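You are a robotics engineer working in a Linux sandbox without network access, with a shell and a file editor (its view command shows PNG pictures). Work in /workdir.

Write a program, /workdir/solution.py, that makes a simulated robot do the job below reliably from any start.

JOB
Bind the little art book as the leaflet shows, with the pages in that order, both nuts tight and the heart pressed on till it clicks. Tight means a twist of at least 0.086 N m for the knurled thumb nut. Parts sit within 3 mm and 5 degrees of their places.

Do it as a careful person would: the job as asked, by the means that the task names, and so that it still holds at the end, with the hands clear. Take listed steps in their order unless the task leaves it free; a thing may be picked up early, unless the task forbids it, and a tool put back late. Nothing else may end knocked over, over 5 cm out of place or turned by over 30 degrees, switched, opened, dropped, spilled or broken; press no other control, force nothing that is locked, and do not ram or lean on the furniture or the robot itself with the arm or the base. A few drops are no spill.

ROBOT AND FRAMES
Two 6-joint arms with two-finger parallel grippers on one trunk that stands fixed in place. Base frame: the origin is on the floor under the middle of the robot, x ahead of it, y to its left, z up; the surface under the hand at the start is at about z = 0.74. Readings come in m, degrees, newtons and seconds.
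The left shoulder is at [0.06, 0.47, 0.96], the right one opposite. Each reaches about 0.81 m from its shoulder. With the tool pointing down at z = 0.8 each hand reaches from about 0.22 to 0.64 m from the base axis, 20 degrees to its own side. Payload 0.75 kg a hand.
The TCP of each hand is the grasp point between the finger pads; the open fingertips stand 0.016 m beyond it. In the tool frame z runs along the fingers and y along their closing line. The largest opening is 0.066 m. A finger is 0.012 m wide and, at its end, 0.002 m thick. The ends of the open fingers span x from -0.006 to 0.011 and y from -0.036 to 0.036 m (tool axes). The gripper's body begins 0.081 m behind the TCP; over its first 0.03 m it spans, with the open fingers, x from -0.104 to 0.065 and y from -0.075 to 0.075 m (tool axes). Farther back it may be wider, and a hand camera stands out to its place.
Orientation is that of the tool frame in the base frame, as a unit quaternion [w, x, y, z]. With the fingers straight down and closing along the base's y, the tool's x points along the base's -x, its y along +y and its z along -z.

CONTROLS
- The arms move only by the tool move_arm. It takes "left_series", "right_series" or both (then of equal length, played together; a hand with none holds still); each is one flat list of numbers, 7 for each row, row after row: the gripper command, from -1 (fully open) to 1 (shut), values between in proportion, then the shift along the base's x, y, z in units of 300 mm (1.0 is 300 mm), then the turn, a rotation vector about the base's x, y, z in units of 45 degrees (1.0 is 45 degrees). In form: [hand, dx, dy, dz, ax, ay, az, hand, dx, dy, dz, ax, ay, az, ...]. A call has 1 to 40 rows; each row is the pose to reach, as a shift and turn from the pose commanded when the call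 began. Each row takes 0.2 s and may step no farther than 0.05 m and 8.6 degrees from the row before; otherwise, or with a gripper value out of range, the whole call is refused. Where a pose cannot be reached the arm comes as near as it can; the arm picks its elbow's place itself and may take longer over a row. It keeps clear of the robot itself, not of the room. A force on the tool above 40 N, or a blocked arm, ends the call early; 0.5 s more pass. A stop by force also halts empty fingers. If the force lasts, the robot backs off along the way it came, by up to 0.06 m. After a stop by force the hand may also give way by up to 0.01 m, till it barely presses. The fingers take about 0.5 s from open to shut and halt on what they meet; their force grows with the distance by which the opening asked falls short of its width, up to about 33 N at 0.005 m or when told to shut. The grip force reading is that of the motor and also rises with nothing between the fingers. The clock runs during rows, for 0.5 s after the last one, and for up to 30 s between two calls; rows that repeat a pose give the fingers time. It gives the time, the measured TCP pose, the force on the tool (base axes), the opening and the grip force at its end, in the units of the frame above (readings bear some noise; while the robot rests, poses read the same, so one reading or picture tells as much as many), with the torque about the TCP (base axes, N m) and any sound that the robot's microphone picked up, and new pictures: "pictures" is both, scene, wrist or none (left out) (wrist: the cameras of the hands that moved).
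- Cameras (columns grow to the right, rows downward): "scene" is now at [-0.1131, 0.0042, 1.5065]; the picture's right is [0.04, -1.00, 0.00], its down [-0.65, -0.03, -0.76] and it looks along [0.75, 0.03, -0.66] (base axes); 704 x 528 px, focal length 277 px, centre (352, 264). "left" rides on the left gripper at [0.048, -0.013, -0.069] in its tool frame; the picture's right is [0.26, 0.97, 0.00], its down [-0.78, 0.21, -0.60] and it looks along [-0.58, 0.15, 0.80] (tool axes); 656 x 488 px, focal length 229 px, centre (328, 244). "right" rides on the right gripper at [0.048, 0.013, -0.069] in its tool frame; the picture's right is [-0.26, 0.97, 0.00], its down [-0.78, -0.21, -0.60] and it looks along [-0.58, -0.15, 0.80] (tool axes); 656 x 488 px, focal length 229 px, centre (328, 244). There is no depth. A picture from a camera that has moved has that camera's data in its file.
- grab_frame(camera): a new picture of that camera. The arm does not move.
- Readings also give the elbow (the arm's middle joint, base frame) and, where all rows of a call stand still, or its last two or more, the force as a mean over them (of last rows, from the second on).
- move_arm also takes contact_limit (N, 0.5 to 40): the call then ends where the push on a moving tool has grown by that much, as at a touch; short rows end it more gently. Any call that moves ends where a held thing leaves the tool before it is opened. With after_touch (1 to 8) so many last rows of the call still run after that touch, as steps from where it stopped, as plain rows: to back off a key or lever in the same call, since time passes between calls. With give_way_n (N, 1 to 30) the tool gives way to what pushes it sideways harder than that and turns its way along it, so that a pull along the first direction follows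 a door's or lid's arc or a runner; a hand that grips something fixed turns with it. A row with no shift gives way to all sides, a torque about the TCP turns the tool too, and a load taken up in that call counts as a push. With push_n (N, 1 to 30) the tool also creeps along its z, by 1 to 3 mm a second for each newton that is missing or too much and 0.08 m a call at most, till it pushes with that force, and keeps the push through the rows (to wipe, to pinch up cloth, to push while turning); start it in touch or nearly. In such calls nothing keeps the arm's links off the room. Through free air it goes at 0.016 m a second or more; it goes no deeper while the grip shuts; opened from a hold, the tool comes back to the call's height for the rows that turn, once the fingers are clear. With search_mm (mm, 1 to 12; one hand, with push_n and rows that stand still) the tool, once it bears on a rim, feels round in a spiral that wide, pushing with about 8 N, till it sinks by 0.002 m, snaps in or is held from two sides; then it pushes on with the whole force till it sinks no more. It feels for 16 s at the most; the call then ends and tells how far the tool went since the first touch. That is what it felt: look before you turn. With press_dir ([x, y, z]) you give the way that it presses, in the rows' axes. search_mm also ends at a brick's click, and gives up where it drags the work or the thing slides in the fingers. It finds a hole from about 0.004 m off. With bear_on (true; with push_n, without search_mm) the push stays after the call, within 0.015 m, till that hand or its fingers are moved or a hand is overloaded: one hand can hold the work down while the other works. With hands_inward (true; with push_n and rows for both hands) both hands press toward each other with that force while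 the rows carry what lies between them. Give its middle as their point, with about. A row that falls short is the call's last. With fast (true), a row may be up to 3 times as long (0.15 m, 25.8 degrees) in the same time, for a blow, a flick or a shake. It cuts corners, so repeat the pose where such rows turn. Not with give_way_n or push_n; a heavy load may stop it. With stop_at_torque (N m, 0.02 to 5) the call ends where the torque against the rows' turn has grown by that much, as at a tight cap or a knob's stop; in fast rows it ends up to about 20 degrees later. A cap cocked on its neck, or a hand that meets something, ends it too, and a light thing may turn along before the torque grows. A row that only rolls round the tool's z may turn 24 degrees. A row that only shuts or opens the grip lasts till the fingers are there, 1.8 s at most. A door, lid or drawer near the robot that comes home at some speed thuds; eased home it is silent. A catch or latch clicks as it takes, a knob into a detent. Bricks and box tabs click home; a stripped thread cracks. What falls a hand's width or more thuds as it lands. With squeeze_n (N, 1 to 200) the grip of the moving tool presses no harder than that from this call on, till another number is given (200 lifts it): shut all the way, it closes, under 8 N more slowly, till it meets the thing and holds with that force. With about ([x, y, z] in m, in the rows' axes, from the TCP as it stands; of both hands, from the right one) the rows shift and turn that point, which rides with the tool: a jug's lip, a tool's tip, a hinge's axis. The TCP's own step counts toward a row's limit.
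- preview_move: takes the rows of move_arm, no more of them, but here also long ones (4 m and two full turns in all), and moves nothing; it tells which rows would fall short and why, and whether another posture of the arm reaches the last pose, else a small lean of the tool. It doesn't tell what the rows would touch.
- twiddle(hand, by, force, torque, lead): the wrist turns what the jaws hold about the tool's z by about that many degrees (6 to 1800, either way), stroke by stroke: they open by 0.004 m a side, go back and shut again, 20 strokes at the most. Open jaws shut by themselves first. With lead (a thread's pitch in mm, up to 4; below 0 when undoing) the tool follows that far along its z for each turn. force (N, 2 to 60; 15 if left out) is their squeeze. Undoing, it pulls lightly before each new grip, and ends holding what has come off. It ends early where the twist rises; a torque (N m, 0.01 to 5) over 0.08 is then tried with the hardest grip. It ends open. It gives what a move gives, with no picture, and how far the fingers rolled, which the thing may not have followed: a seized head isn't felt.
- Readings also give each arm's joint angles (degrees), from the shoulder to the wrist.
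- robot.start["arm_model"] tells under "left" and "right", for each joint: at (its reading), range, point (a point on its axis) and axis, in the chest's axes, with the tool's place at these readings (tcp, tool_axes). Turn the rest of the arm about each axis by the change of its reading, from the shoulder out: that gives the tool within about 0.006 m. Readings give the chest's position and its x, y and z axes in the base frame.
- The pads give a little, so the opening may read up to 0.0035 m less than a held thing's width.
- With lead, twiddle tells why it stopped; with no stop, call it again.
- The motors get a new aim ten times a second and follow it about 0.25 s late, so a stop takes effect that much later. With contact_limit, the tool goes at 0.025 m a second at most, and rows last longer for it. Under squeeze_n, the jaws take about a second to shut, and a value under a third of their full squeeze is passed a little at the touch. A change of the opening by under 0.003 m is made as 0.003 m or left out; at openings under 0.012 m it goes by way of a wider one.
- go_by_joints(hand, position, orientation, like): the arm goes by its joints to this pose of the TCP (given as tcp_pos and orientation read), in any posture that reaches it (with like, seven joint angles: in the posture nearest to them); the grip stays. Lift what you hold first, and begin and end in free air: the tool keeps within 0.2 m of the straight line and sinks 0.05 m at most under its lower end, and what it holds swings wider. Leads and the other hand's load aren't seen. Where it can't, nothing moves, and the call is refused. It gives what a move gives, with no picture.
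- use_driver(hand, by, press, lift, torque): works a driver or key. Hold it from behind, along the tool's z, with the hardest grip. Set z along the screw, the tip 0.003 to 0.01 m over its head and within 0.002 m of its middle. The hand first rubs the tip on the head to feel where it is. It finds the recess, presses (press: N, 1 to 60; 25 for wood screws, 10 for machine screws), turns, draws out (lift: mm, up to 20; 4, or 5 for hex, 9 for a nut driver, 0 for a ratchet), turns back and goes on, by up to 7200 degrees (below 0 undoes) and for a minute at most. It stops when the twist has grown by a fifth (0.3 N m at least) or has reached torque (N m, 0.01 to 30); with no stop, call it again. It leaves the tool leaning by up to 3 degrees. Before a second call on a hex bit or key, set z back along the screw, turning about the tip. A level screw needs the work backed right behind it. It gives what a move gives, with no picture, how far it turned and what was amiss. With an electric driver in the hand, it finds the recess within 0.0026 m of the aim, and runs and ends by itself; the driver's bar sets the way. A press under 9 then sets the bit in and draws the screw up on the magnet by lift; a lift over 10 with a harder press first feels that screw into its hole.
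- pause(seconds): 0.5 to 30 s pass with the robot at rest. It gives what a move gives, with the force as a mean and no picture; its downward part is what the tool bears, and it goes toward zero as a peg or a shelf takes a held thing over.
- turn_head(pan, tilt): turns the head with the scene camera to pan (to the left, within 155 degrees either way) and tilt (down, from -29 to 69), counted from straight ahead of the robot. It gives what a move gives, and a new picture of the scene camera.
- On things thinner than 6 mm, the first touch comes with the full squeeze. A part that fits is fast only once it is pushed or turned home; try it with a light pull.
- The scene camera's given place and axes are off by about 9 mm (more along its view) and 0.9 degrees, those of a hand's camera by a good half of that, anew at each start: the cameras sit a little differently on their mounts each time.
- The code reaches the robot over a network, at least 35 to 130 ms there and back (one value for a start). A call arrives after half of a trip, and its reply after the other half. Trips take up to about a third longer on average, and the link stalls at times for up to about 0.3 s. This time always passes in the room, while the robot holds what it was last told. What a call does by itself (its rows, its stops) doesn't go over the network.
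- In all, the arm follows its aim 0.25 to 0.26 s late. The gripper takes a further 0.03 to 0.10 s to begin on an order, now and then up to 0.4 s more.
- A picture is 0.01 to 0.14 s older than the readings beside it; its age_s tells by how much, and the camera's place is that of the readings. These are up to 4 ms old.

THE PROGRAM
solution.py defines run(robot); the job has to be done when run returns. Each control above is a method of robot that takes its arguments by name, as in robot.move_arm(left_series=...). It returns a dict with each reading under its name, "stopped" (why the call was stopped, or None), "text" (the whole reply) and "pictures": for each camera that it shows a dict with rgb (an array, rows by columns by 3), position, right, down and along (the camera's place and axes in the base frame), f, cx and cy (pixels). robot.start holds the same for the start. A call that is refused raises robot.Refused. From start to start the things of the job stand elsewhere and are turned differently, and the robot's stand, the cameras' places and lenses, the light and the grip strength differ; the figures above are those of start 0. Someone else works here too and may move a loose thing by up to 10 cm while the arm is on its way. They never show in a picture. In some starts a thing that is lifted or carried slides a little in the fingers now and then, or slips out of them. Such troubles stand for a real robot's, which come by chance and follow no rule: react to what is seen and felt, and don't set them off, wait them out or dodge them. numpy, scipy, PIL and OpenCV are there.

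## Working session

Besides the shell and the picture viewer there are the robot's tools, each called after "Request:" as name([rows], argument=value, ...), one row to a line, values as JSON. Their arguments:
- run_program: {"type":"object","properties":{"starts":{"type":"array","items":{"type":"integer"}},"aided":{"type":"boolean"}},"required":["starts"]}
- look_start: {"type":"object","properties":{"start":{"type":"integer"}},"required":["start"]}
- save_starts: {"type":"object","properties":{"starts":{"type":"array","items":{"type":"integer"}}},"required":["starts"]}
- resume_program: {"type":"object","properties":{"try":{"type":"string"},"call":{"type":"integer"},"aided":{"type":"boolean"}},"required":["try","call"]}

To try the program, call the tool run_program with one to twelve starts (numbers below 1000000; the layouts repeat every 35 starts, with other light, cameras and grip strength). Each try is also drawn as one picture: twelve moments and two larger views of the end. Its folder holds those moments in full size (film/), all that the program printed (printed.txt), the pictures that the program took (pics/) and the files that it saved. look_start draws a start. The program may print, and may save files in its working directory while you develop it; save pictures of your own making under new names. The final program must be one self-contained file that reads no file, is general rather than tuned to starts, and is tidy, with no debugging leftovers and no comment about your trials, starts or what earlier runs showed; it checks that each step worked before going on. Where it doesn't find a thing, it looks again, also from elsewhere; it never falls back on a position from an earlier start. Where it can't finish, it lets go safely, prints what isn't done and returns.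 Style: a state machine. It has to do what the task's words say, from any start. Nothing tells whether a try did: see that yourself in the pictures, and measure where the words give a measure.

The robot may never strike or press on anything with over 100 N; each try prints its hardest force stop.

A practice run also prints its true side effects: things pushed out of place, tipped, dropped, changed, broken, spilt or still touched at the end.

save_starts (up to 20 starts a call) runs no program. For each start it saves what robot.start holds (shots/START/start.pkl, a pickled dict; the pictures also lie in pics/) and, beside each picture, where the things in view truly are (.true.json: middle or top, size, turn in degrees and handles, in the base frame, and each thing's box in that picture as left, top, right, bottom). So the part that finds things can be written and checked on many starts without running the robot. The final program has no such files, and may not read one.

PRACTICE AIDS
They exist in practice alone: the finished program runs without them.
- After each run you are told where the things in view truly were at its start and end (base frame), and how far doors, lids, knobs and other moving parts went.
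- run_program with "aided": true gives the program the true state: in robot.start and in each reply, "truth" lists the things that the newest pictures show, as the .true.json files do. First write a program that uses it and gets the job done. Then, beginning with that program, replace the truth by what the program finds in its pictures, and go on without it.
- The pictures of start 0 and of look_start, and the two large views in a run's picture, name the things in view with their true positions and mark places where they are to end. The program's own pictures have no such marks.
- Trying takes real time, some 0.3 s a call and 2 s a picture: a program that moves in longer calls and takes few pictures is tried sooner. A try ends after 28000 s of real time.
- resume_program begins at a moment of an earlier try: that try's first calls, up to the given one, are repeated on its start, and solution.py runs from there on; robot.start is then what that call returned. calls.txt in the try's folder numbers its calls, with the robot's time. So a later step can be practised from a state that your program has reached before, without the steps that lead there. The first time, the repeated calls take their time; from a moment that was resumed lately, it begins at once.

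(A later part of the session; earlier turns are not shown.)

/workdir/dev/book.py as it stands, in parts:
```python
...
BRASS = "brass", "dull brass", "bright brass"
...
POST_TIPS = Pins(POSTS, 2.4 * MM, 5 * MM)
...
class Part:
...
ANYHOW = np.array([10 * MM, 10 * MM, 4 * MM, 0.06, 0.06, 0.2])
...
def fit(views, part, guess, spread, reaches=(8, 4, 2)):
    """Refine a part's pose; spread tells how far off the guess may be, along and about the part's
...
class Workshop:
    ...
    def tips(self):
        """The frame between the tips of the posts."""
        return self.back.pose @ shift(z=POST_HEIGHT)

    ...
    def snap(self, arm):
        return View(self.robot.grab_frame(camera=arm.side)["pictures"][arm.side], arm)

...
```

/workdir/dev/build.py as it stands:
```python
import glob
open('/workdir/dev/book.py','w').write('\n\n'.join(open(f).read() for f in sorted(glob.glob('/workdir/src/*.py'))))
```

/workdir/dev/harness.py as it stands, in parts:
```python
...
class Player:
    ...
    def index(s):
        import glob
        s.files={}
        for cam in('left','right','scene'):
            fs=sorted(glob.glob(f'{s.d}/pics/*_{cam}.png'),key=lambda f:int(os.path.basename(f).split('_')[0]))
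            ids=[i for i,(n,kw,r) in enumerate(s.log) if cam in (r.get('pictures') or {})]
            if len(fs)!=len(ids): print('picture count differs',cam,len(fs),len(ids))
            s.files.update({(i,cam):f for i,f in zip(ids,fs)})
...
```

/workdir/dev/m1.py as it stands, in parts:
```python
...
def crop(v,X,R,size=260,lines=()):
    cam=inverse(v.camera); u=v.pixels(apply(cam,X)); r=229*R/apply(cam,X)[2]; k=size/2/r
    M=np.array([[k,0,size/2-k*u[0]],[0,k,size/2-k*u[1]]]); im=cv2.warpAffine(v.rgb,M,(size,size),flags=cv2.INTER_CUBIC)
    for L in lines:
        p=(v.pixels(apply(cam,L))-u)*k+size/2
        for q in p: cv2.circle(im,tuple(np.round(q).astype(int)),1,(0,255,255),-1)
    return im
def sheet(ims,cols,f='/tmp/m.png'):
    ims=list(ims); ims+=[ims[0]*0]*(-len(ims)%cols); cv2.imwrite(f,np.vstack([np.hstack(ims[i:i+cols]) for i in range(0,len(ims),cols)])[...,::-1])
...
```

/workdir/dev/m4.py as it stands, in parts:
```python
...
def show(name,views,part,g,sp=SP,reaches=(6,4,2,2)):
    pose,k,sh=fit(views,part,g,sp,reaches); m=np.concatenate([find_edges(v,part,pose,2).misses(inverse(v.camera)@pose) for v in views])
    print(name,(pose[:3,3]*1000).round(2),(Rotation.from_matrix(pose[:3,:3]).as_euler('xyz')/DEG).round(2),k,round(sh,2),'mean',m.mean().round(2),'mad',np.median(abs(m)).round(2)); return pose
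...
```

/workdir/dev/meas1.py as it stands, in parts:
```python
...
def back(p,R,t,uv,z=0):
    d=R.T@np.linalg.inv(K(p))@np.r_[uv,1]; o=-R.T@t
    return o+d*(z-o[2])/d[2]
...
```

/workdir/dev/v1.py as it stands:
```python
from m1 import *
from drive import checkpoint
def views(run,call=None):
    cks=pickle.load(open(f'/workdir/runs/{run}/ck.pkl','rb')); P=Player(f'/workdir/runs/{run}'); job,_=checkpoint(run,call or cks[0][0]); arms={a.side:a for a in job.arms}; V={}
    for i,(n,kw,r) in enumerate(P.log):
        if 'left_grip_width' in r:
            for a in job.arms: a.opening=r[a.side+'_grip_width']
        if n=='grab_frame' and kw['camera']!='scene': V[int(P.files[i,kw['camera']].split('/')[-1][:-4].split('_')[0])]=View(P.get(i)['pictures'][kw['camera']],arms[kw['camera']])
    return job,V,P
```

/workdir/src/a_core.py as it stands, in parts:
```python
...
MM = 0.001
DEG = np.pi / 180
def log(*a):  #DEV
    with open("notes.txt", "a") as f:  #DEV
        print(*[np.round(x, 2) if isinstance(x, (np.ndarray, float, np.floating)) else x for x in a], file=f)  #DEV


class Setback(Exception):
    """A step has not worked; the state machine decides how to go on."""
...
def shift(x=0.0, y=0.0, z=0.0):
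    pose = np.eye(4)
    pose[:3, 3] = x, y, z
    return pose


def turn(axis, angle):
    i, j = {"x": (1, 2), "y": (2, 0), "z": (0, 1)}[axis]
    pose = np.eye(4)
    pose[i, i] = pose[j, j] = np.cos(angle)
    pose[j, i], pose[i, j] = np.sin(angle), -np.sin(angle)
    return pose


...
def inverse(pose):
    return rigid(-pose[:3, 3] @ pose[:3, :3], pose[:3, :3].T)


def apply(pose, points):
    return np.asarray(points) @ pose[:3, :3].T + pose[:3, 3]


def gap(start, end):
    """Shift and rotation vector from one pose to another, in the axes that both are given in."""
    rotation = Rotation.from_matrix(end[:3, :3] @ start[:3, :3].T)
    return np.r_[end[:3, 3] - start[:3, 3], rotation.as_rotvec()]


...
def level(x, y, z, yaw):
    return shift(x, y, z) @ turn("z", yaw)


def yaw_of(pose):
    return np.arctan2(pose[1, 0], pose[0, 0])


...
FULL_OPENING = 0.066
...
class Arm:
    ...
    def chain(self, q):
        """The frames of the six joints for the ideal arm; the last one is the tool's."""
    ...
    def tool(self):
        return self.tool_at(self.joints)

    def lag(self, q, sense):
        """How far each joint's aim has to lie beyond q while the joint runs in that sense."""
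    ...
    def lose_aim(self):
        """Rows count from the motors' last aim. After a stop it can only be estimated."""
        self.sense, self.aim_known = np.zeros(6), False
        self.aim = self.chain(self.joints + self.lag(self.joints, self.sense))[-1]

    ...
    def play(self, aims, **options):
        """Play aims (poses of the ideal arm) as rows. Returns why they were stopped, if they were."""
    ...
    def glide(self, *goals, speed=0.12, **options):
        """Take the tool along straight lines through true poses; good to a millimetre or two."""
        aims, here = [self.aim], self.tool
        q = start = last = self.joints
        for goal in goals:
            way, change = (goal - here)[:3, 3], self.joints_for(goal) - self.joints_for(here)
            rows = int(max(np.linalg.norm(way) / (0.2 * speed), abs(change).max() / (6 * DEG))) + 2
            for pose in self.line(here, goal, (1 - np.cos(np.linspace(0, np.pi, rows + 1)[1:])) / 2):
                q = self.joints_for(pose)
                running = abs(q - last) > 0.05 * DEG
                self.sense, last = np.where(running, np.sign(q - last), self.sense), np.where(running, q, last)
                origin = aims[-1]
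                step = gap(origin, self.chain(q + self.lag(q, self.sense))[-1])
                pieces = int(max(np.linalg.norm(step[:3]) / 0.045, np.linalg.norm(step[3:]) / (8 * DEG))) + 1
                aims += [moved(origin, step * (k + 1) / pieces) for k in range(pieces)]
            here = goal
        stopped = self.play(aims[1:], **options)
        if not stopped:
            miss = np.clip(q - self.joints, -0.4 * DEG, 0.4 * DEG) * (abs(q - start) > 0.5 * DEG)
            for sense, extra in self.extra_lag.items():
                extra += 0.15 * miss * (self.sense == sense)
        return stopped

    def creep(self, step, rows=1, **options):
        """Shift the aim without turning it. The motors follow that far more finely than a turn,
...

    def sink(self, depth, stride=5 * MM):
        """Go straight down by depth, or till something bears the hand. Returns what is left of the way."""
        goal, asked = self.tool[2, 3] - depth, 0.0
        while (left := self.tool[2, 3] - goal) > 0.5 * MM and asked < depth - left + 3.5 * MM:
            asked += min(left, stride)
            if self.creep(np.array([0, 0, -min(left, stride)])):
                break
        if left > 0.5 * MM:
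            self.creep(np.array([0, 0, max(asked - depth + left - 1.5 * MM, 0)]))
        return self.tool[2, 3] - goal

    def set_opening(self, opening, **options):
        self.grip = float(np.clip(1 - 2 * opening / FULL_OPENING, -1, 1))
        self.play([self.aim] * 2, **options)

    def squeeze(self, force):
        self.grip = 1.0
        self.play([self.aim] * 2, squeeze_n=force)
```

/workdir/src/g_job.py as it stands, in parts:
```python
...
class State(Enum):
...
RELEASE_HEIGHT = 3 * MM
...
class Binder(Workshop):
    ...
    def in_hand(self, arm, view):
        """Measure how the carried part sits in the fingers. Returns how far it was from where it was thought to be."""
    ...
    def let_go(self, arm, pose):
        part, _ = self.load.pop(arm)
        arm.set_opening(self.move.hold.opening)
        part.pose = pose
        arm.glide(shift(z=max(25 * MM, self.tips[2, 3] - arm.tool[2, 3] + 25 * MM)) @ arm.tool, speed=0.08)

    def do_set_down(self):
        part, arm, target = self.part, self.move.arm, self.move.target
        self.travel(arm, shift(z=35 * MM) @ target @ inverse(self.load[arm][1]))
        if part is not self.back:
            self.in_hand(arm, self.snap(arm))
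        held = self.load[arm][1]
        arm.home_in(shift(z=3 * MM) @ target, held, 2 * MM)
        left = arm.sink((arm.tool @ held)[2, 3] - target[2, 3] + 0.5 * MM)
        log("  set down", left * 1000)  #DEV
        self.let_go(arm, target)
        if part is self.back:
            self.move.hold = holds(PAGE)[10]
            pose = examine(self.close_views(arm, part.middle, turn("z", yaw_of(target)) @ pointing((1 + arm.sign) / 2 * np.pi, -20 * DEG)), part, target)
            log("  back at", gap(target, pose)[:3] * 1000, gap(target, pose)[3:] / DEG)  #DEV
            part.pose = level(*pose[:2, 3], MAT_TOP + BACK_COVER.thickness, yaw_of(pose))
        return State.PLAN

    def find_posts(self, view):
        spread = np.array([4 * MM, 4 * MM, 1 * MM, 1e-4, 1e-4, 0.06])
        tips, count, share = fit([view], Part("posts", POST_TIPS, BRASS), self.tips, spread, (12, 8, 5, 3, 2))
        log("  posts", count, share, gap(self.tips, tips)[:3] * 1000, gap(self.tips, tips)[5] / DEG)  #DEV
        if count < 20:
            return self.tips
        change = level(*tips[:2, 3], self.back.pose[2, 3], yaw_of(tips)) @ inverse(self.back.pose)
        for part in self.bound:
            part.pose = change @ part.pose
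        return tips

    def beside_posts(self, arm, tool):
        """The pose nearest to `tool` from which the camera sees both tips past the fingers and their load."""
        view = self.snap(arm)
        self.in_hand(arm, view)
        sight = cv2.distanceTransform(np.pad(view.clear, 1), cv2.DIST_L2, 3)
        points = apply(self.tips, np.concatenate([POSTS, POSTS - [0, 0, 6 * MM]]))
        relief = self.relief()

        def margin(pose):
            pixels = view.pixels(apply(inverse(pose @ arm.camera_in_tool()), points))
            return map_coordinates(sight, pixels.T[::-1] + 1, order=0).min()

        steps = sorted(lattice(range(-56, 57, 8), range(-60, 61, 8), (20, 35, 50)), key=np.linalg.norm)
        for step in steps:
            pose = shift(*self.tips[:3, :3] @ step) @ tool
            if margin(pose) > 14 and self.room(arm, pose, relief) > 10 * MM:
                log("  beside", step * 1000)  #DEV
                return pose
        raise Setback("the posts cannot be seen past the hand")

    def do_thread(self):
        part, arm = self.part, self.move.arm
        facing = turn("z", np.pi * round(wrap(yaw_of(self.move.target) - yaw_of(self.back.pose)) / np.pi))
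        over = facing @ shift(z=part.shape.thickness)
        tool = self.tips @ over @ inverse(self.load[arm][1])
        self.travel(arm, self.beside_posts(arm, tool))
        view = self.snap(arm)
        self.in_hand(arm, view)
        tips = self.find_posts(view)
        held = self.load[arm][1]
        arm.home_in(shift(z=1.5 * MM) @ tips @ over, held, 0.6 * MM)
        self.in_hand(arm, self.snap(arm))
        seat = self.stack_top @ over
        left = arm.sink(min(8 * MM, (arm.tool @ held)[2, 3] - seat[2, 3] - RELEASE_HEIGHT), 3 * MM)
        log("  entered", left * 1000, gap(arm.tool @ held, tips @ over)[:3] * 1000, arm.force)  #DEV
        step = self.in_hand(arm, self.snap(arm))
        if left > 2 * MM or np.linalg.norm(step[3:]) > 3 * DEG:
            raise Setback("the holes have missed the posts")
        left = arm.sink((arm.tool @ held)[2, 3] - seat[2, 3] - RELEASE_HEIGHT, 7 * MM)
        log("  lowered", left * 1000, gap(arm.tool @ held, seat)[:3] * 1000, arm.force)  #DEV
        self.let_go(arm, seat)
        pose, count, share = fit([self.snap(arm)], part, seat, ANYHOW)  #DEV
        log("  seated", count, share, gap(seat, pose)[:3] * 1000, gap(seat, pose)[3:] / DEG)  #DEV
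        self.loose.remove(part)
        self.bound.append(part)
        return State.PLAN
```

View /tmp/m.png

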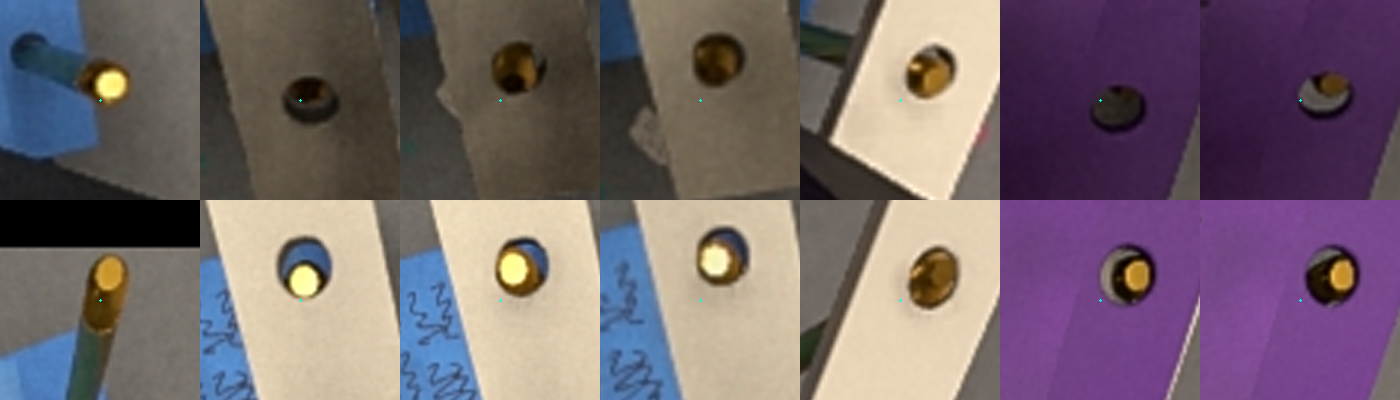

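```bash
cd /workdir; cat > /tmp/t.py <<'E'
import sys; sys.path.insert(0,'/workdir/dev')
from v1 import *
job,V,P=views('021_start14'); ims=[]
sp=Part('s',SPACER,('white',)); g=job.tips@shift(.0,.002,-.002)
def pr(n,p): print(n,(p[:3,3]*1000).round(2),(Rotation.from_matrix(p[:3,:3]).as_euler('xyz')/DEG).round(2))
for k in(248,255,260,283):
    pose,c,sh=fit([V[k]],sp,g,ANYHOW,(14,8,4,2,2)); pr(f'{k} {c} {sh:.2f}',pose)
pose,c,sh=fit([V[260],V[283]],sp,g,ANYHOW,(14,8,4,2,2)); pr(f'both {c} {sh:.2f}',pose)
for k in(242,260,283):
    t,c,sh=fit([V[k]],Part('p',POST_TIPS,BRASS),shift(.001,.002)@job.tips,np.array([4*MM,4*MM,1*MM,1e-4,1e-4,.06]),(8,5,3,2)); pr(f'tips {k} {c}',t)
bl=job.pages[0]
for k in(242,260,283):
    p,c,sh=fit([V[k]],bl,bl.pose,ANYHOW); pr(f'blue {k} {c}',p)
for k,j in((260,0),(283,0),(283,1),(242,0)): ims.append(crop(V[k],apply(job.tips@shift(0,.002,-.004),POSTS[j]),.014,340))
sheet(ims,4)
E
python3 /tmp/t.py 2>&1 | grep -v WARN
```

```text
248 34 0.58 [350.59  79.49 811.34] [ -0.67   0.37 -90.93]
255 37 0.64 [351.94  80.46 804.77] [ -0.79   0.7  -91.17]
260 63 0.83 [352.3   81.59 805.04] [ -0.43   0.25 -91.16]
283 61 0.94 [352.66  81.49 805.17] [  0.39   0.18 -91.11]
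both 113 0.80 [352.34  81.45 805.47] [  1.08   0.07 -91.15]
tips 242 29 [350.02  79.35 806.2 ] [  0.     0.   -90.89]
tips 260 10 [351.27  81.36 807.84] [  0.    -0.   -90.09]
tips 283 17 [352.34  80.74 806.79] [  0.     0.   -91.64]
blue 242 38 [349.89  79.88 754.62] [  0.47   0.11 -90.53]
blue 260 25 [351.38  81.9  754.39] [ -0.15  -0.31 -90.69]
blue 283 42 [351.37  81.26 755.12] [ -0.14  -0.13 -91.15]
```

View /tmp/m.png

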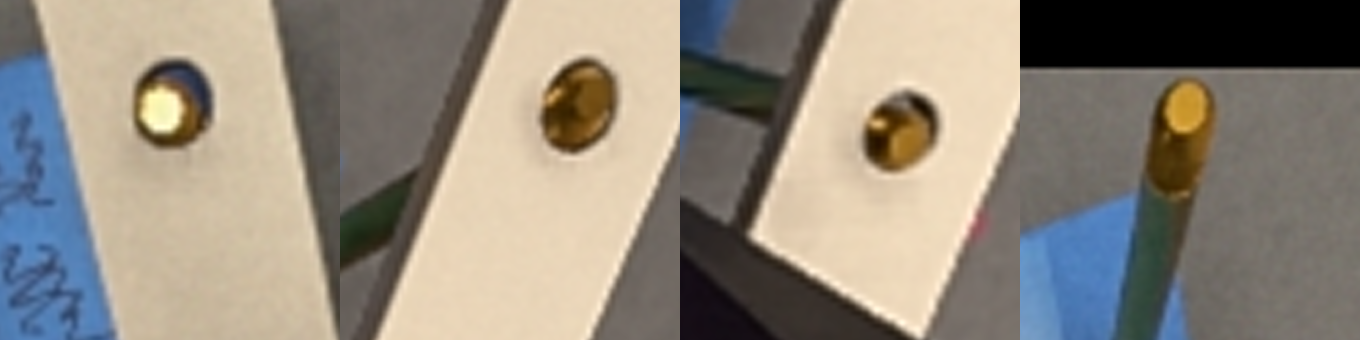

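```bash
cd /workdir
python3 - <<'E'
p='src/g_job.py'; s=open(p).read()
a=s.index('    def find_posts('); b=s.index('    def beside_posts(')
s=s[:a]+'''    def place_book(self, pose):
        """Note that the book stands where that frame between its posts is."""
        change = level(*pose[:2, 3], self.back.pose[2, 3], yaw_of(pose)) @ inverse(self.back.pose)
        for part in self.bound:
            part.pose = change @ part.pose

    def find_posts(self, view):
        spread = np.array([0.7 * MM, 0.7 * MM, 0.5 * MM, 1e-4, 1e-4, 0.8 * DEG])
        tips, count, share = fit([view], Part("posts", POST_TIPS, BRASS), self.tips, spread, (4, 3, 2))
        log("  posts", count, share, gap(self.tips, tips)[:3] * 1000, gap(self.tips, tips)[5] / DEG)  #DEV
        self.place_book(tips)
        return tips

    def height_on_posts(self, view, part, seat):
        """Find a board that is on the posts, on its seat or caught above it."""
        fits = [fit([view], part, shift(z=rise) @ seat, ANYHOW, (12, 8, 4, 2, 2))
                for rise in np.arange(0, self.tips[2, 3] - seat[2, 3] + 5 * MM, 8 * MM)]
        pose, count, share = max(fits, key=lambda found: found[1])
        log("  seated", count, share, gap(seat, pose)[:3] * 1000, gap(seat, pose)[3:] / DEG)  #DEV
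        return pose

'''+s[b:]
a=s.index('        self.in_hand(arm, self.snap(arm))\n        seat ='); 
s=s[:a]+'''        seat = self.stack_top @ over
        lowest = seat[2, 3] + RELEASE_HEIGHT

        def lower(z, stride):
            left = arm.sink((arm.tool @ held)[2, 3] - max(z, lowest), stride)
            log("  lower", left * 1000, gap(arm.tool @ held, tips @ over)[:3] * 1000, arm.force)  #DEV
            return left < 1.5 * MM

        for attempt in range(4):
            if lower((tips @ over)[2, 3] - 10 * MM, 4 * MM):
                break
            self.in_hand(arm, self.snap(arm))  #DEV
            arm.wiggle((3 + attempt) * DEG)
            log("  wiggled", gap(arm.tool @ held, tips @ over)[:3] * 1000, arm.force)  #DEV
        else:
            raise Setback("the holes have missed the posts")
        self.in_hand(arm, self.snap(arm))  #DEV
        lower(lowest, 7 * MM)
        arm.ease()
        self.let_go(arm, seat)
        arm.set_opening(FULL_OPENING)
        view = self.snap(arm)
        part.pose = self.height_on_posts(view, part, seat)
        if part.pose[2, 3] - seat[2, 3] > 4 * MM:
            raise Setback("caught")
        self.place_book(part.pose @ facing)
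        self.find_posts(view)
        self.loose.remove(part)
        self.bound.append(part)
        return State.PLAN
'''
open(p,'w').write(s)
p='src/a_core.py'; s=open(p).read()
s=s.replace('''        if left > 0.5 * MM:
            self.creep(np.array([0, 0, max(asked - depth + left - 1.5 * MM, 0)]))
        return self.tool[2, 3] - goal
''','''        return self.tool[2, 3] - goal

    def strain(self):
        """How far the aim lies below the hand, beyond what the joints' friction explains."""
        return self.chain(self.joints + self.lag(self.joints, np.sign(self.sense)))[-1][2, 3] - self.aim[2, 3]

    def ease(self):
        """Take back a push, so that the hand stays where it is when it lets go."""
        if self.preload > 1.5 * MM:
            self.creep(np.array([0, 0, self.preload]))
        self.preload = 0.0

    def wiggle(self, angle):
        """Roll the wrist to and fro, all else staying as it is."""
        self.play([self.aim @ turn("z", share * angle) for share in (1, 1, 0, -1, -1, 0, 1, 1, 0, -1, -1, 0)])
''')
a=s.index('    def strain(self)'); b=s.index('    def ease(self)'); s=s[:a]+s[b:]
a=s.index('    def sink('); b=s.index('    def ease(self)')
s=s[:a]+'''    def sink(self, depth, stride=5 * MM):
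        """Go straight down by depth, or till something bears the hand. Returns what is left of the way."""
        goal = self.tool[2, 3] - depth
        while (left := self.tool[2, 3] - goal) > 0.5 * MM and self.preload < 3 * MM:
            step = min(left, stride)
            stopped = self.creep(np.array([0, 0, -step]))
            self.preload = max(0.0, self.preload + step - left + self.tool[2, 3] - goal)
            if stopped:
                break
        return self.tool[2, 3] - goal

'''+s[b:]
s=s.replace('''        """Roll the wrist to and fro, all else staying as it is."""
        self.play([self.aim @ turn("z", share * angle) for share in (1, 1, 0, -1, -1, 0, 1, 1, 0, -1, -1, 0)])
''','''        """Roll the wrist to and fro, all else staying as it is."""
        height = self.tool[2, 3]
        self.play([self.aim @ turn("z", share * angle) for share in (1, 1, 0, -1, -1, 0, 1, 1, 0, -1, -1, 0)])
        self.preload = min(2 * MM, max(0.0, self.preload + self.tool[2, 3] - height))
''')
s=s.replace('''        aims, here = [self.aim], self.tool
''','''        aims, here, self.preload = [self.aim], self.tool, 0.0
''').replace("self.sense, self.aim_known = np.zeros(6), False","self.sense, self.preload, self.aim_known = np.zeros(6), 0.0, False")
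open(p,'w').write(s)
E
python3 dev/build.py; cat > dev/show.sh <<'E'
#!/bin/bash
# show.sh run [extra pattern to drop]
grep -v "  home \|examine\|^@\|lifted\|seen\|sunk\|gripped\|beside${2:+\|$2}" /workdir/runs/$1*/notes.txt | cut -c1-140
E
chmod +x dev/show.sh
```

```text
(no output)
```

Request:
resume_program(try="019_start14", call=189)

```text
start 14: the program ran to its end; ended at 981 s after 589 calls; force stops 0; side effects: none; picture: runs/022_start14/film.png
truly, at the start (base frame, m): back cover middle [0.446, 0.081, 0.777], turned 142.0 degrees; painted page middle [0.448, 0.263, 0.756], turned -88.0 degrees; spacer strip middle [0.308, -0.231, 0.755], turned -90.0 degrees; painted page middle [0.348, 0.408, 0.756], turned -92.0 degrees; spacer strip middle [0.354, -0.232, 0.755], turned -90.0 degrees; painted page middle [0.447, -0.087, 0.756], turned -88.0 degrees; spacer strip middle [0.4, -0.232, 0.755], turned -90.0 degrees; painted page middle [0.548, 0.408, 0.756], turned -92.0 degrees; spacer strip middle [0.446, -0.232, 0.755], turned -90.0 degrees; painted page middle [0.347, -0.087, 0.756], turned -88.0 degrees; spacer strip middle [0.492, -0.232, 0.755], turned -90.0 degrees; painted page middle [0.348, 0.263, 0.756], turned -92.0 degrees; spacer strip middle [0.538, -0.232, 0.755], turned -90.0 degrees; painted page middle [0.448, 0.408, 0.756], turned -88.0 degrees; spacer strip middle [0.584, -0.232, 0.755], turned -90.0 degrees; front cover middle [0.547, -0.087, 0.757], turned -90.0 degrees
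truly, at the end (base frame, m): back cover middle [0.338, 0.076, 0.777], turned -93.0 degrees; painted page middle [0.338, 0.076, 0.755], turned -93.0 degrees; painted page middle [0.339, 0.076, 0.761], turned -93.0 degrees; painted page middle [0.339, 0.076, 0.768], turned -93.0 degrees; painted page middle [0.339, 0.076, 0.774], turned -93.0 degrees; painted page middle [0.338, 0.076, 0.781], turned -93.0 degrees; painted page middle [0.338, 0.076, 0.787], turned -93.0 degrees; painted page middle [0.338, 0.076, 0.793], turned -93.0 degrees; front cover middle [0.339, 0.076, 0.801], turned -93.0 degrees; knurled thumb nut middle [0.328, 0.174, 0.752], turned -90.0 degrees; knurled thumb nut middle [0.574, 0.175, 0.752], turned 128.0 degrees; resin heart middle [0.564, 0.09, 0.751], turned -19.0 degrees; binding board middle [0.447, 0.088, 0.746], turned -90.0 degrees
```

```bash
cd /workdir; dev/show.sh 022 | head -120
```

```text
    homed right 1.5 [ 0.58  0.11 -0.26] [ 0.06 -0.08 -0.12]
  in hand 57 0.95 [ 0.17 -0.61 -0.23] [ 0.01  0.71 -0.89]
  in hand 40 0.68 [ 0.01 -0.15  0.31] [-0.08 -0.86 -0.04]
  posts 29 0.85 [ 1.04  1.95 -0.48] -0.25
    homed right 4.1 [-0.04  0.69  0.23] [0.14 0.12 0.16]
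    homed right 4.1 [-0.78  0.16  0.36] [0.09 0.21 0.22]
    homed right 4.1 [0.62 0.26 0.52] [-0.24  0.11  0.02]
  lower -0.15 [-0.42  0.71 10.14] [-0.5  1.1  1.5]
  in hand 33 0.55 [-0.06 -0.11 -0.46] [ 0.59 -0.05 -0.11]
  lower -0.2 [-0.87  2.72 48.77] [-0.7 -0.5  1.7]
  seated 65 0.86 [ 0.15 -2.38 -0.22] [ 0.05  1.02 -0.76]
  posts 20 0.59 [-0.17  0.45  0.01] 0.13
PLAN purple page left final [349.59 410.8  756.  ] [349.82  77.44 765.  ] 0.0
    homed left 1.5 [ 0.33 -0.13  0.41] [0.13 0.12 0.02]
  in hand 69 0.86 [ 0.13 -0.14  0.93] [-0.2   0.17  0.55]
  in hand 76 0.95 [-0.01  0.13 -0.19] [-0.01  0.07  0.01]
  posts 29 0.85 [-0.04 -0.27  0.14] -0.5
    homed left 3.3 [ 0.33 -0.4  -0.4 ] [-0.03  0.08 -0.18]
  lower -0.42 [-0.07 -0.55 10.38] [-0.8 -1.9  1.6]
  in hand 71 0.89 [-0.   -0.02  0.16] [-0.   -0.14  0.02]
  lower 0.43 [ 1.   -2.62 44.75] [-1.3  1.8  3.2]
  seated 68 0.74 [ 0.33  2.62 -1.46] [-0.27 -0.4   0.44]
  posts 28 0.82 [-0.81 -0.59 -0.62] 0.17
PLAN spacer right final [ 446.42 -229.85  757.  ] [349.31  79.21 769.  ] 0.05
    homed right 1.5 [-0.8  -0.05  0.82] [ 0.04 -0.29 -0.11]
  in hand 52 0.9 [ 0.15 -0.38 -0.49] [ 0.06  0.43 -1.01]
  in hand 35 0.59 [-0.01 -0.11 -0.09] [ 0.16 -0.5  -0.08]
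  posts 28 0.82 [-0.11  0.66 -0.58] -0.27
    homed right 4.2 [-0.15  0.46  0.17] [0.23 0.13 0.4 ]
  lower 10.54 [-1.01 -0.99 -0.58] [-0.6 -0.6  4.7]
  in hand 40 0.68 [-0.04  0.03  0.14] [-0.25  0.54 -0.01]
  wiggled [-0.41  0.61  4.94] [-3.3 -5.1  2.1]
  lower 4.16 [-1.41 -0.52  5.79] [-0.1  0.   3.2]
  in hand 38 0.64 [ 0.03 -0.09  0.08] [ 1.2  -0.42  0.07]
  wiggled [-0.89  1.64 10.36] [ 0.3 -0.2  0.8]
  lower -0.36 [-0.89  1.64 10.36] [ 0.3 -0.2  0.8]
  in hand 35 0.6 [-0.07 -0.12 -0.01] [ 1.3  -0.1  -0.17]
  lower 28.36 [-1.44  0.84 13.03] [-0.4 -0.2  1.3]
  seated 68 0.89 [ 1.1  -1.85 -0.81] [ 0.72  1.43 -0.21]
  posts 13 0.38 [ 0.19  0.53 -0.38] 0.59
PLAN pink page right final [447.17 -84.96 756.  ] [350.49  78.56 772.  ] 0.01
    homed right 1.9 [-0.41  0.11  0.26] [ 0.25 -0.06  0.25]
  in hand 77 0.95 [ 0.22  0.17 -0.44] [ 0.02  0.09 -0.53]
  in hand 66 0.82 [-0.06 -0.12 -0.13] [ 0.24  0.08 -0.05]
  posts 28 0.82 [ 0.17  0.16 -0.85] -0.54
    homed right 3.6 [0.45 0.06 0.14] [0.22 0.16 0.09]
  lower 4.59 [-0.8  -1.17  5.33] [-0.4 -1.2  4.6]
  in hand 68 0.84 [0.04 0.2  0.03] [-0.23 -0.28  0.01]
  wiggled [-1.69  1.01 11.84] [-0.5 -0.9  1.1]
  lower -1.84 [-1.69  1.01 11.84] [-0.5 -0.9  1.1]
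  in hand 61 0.75 [ 0.02 -0.14  0.02] [-0.08  0.19  0.03]
  lower 0.11 [-2.64  1.77 37.01] [-0.3 -1.4  0.5]
  seated 81 0.88 [ 3.3  -1.41 -1.36] [ 0.03  0.29 -0.6 ]
  posts 12 0.35 [-0.26  0.49 -0.42] -0.23
PLAN spacer right final [ 538.39 -230.3   757.  ] [353.69  77.79 776.  ] 0.05
    homed right 2.0 [ 0.46 -0.19  0.53] [-0.02  0.04  0.11]
  in hand 55 0.93 [ 0.16 -0.63  0.02] [ 0.3   0.45 -0.88]
  in hand 35 0.58 [-0.05 -0.11 -0.22] [ 0.37 -0.4  -0.1 ]
  posts 22 0.65 [-0.34  0.16 -0.44] 0.28
    homed right 4.2 [-0.4  -0.05 -0.27] [-0.15  0.17  0.31]
  lower 4.35 [-0.13 -0.26  5.63] [-2.8 -5.3  6.1]
  in hand 35 0.58 [-0.01 -0.1   0.12] [ 0.14 -0.55 -0.02]
  wiggled [-0.26 -0.14 11.11] [-2.  -0.9  0.9]
  lower -1.11 [-0.26 -0.14 11.11] [-2.  -0.9  0.9]
  in hand 33 0.55 [ 0.02  0.1  -0.03] [-0.5   0.26 -0.13]
  lower -0.24 [-0.57  1.93 34.86] [-0.7 -1.1  1.3]
  seated 70 0.92 [ 1.09 -1.8  -1.38] [ 0.22  1.2  -0.8 ]
  posts 15 0.44 [ 0.18  0.75 -0.41] 0.12
PLAN orange page left final [549.61 409.93 756.  ] [354.63  76.9  779.  ] 0.0
    homed left 2.0 [ 0.11 -0.27  0.4 ] [-0.14  0.24 -0.01]
  in hand 71 0.89 [ 0.12 -0.48 -0.28] [ 0.02  0.33 -0.03]
  in hand 60 0.75 [-0.08  0.03 -0.05] [-0.03  0.12 -0.01]
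  posts 30 0.88 [-0.17  0.08  0.3 ] -0.16
    homed left 3.4 [ 1.01  0.48 -0.15] [-0.25 -0.03 -0.08]
    homed left 3.4 [ 1.12 -0.02 -0.44] [ 0.15 -0.01 -0.17]
    homed left 3.4 [ 0.95 -0.23  0.12] [-0.01  0.09 -0.18]
  lower 9.55 [-0.75 -1.08  0.33] [-3.4  4.6  9.2]
  in hand 67 0.84 [0.05 0.03 0.07] [-0.09 -0.23 -0.02]
  wiggled [-0.51 -2.55  6.98] [-0.7  1.6  2.7]
  lower -1.97 [-0.3  -2.06 12.02] [-1.5  1.5 -0.3]
  in hand 61 0.76 [0.02 0.07 0.17] [-0.3  -0.22  0.05]
  lower 0.3 [-0.98 -0.96 31.08] [ 1.2 -0.3  0.5]
  seated 82 0.89 [ 0.3   1.77 -2.52] [-0.01  0.45  0.49]
  posts 28 0.82 [-0.06 -0.38 -0.48] 0.35
PLAN spacer right final [ 400.46 -229.61  757.  ] [354.7   78.36 783.  ] 0.06
    homed right 1.5 [ 0.49 -0.62  0.68] [ 0.06 -0.1  -0.12]
  in hand 46 0.77 [0.16 0.7  0.2 ] [ 0.16  0.06 -0.73]
  in hand 34 0.57 [-0.   -0.15 -0.55] [0.7  0.12 0.02]
  posts 29 0.85 [-0.23  0.61 -0.37] -0.07
    homed right 4.3 [ 0.06 -0.92 -0.5 ] [0.11 0.18 0.33]
    homed right 4.3 [-0.86  0.2  -0.33] [0.13 0.12 0.23]
    homed right 4.3 [0.04 0.2  0.02] [0.02 0.07 0.14]
  lower -0.91 [-0.32  0.39 10.94] [-0.2 -1.1  1.7]
  in hand 31 0.51 [-0.01 -0.14 -0.09] [ 0.38 -0.02 -0.11]
  lower -0.06 [ 0.1   1.85 27.64] [0.4 1.4 1.8]
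  seated 69 0.91 [ 0.3  -1.71 -2.48] [ 0.07  1.48 -0.54]
  posts 16 0.47 [ 0.06  0.42 -0.28] 0.43
PLAN yellow page right final [347.26 -84.46 756.  ] [354.83  77.69 786.  ] 0.01
    homed right 1.5 [ 0.3   0.85 -0.05] [ 0.32 -0.18  0.01]
  in hand 55 0.68 [ 0.18 -0.23  0.15] [ 0.02 -0.33 -0.19]
  in hand 42 0.52 [-0.12 -0.18  0.22] [ 0.16 -0.16 -0.06]
  posts 31 0.91 [-0.64  0.02 -0.29] -0.41
    homed right 3.6 [-0.45  0.35  0.55] [-0.07 -0.15  0.28]
  lower -0.48 [-0.13  0.77 10.47] [-1.2  0.7  1.4]
  in hand 40 0.49 [ 0.04  0.07 -0.33] [0.07 0.05 0.01]
  lower -1.19 [-0.5   1.34 24.96] [-0.4 -1.1  1.9]
  seated 64 0.7 [ 0.39 -1.09 -3.38] [-0.4   0.08 -0.55]
  posts 3 0.09 [ 0.   -0.01  0.  ] 0.01
PLAN spacer right final [ 354.47 -229.43  757.  ] [354.58  76.61 790.  ] 0.05
    homed right 1.5 [-0.12 -0.7   0.3 ] [ 0.14 -0.01  0.28]
  in hand 46 0.81 [ 0.15  0.45 -0.11] [0.03 0.09 0.26]
  in hand 31 0.53 [-0.11 -0.17 -0.41] [ 0.6   0.02 -0.13]
  posts 16 0.47 [ 0.13  0.84 -0.04] 0.21
    homed right 4.3 [0.27 1.05 0.18] [0.17 0.11 0.53]
    homed right 4.3 [-0.08  0.27 -0.34] [0.05 0.1  0.57]
  lower 3.65 [-0.49 -0.6   6.34] [-2.4 -3.5  5.1]
  in hand 33 0.57 [ 0.06 -0.06  0.26] [ 0.29  0.68 -0.19]
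  wiggled [-1.36 -2.48  6.68] [0.1 0.  6.1]
  lower 3.31 [-1.48 -2.56  6.68] [-0.4 -0.3  7.8]
  in hand 33 0.56 [-0.01 -0.17  0.28] [-0.55  0.06 -0.88]
```

```bash
cd /workdir; wc -l src/*.py dev/*; ls runs | tail -30
```

```text
      369 src/a_core.py
      127 src/b_parts.py
      310 src/c_vision.py
       46 src/d_room.py
      217 src/e_work.py
      151 src/f_plan.py
      238 src/g_job.py
        0 dev/__pycache__
       22 dev/band.py
     1470 dev/book.py
        2 dev/build.py
       31 dev/cal1.py
       27 dev/cal2.py
       16 dev/cal3.py
       23 dev/cal4.py
       33 dev/cols.py
       16 dev/cols2.py
       38 dev/drive.py
    82350 dev/fing.pkl
       25 dev/fing.py
       14 dev/fing2.py
       44 dev/fing3.py
       48 dev/fitm.py
       36 dev/fitm2.py
       46 dev/harness.py
       19 dev/jlog.py
       45 dev/kin.py
       38 dev/lib0.py
       22 dev/m1.py
       10 dev/m10.py
       15 dev/m11.py
       11 dev/m2.py
       29 dev/m3.py
       30 dev/m4.py
       21 dev/m5.py
        9 dev/m6.py
       13 dev/m7.py
       11 dev/m8.py
       21 dev/m9.py
       34 dev/meas1.py
       16 dev/mont.py
       14 dev/ortho0.py
       46 dev/p1.py
       19 dev/reach.py
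        3 dev/show.sh
       12 dev/stand.py
       62 dev/trk.py
       36 dev/trk2.py
        9 dev/v1.py
       29 dev/vis0.py
    86273 total
006_start3
006_start7
007_start1
008_start1
008_start7
009_start7
010_start7
011_start7
012_start0
012_start10
012_start11
012_start14
012_start4
012_start7
013_start14
014_start0
014_start10
014_start11
014_start2
014_start4
014_start7
015_start10
015_start14
016_start14
017_start14
018_start15
019_start14
020_start14
021_start14
022_start14wc: dev/__pycache__: Is a directory
```

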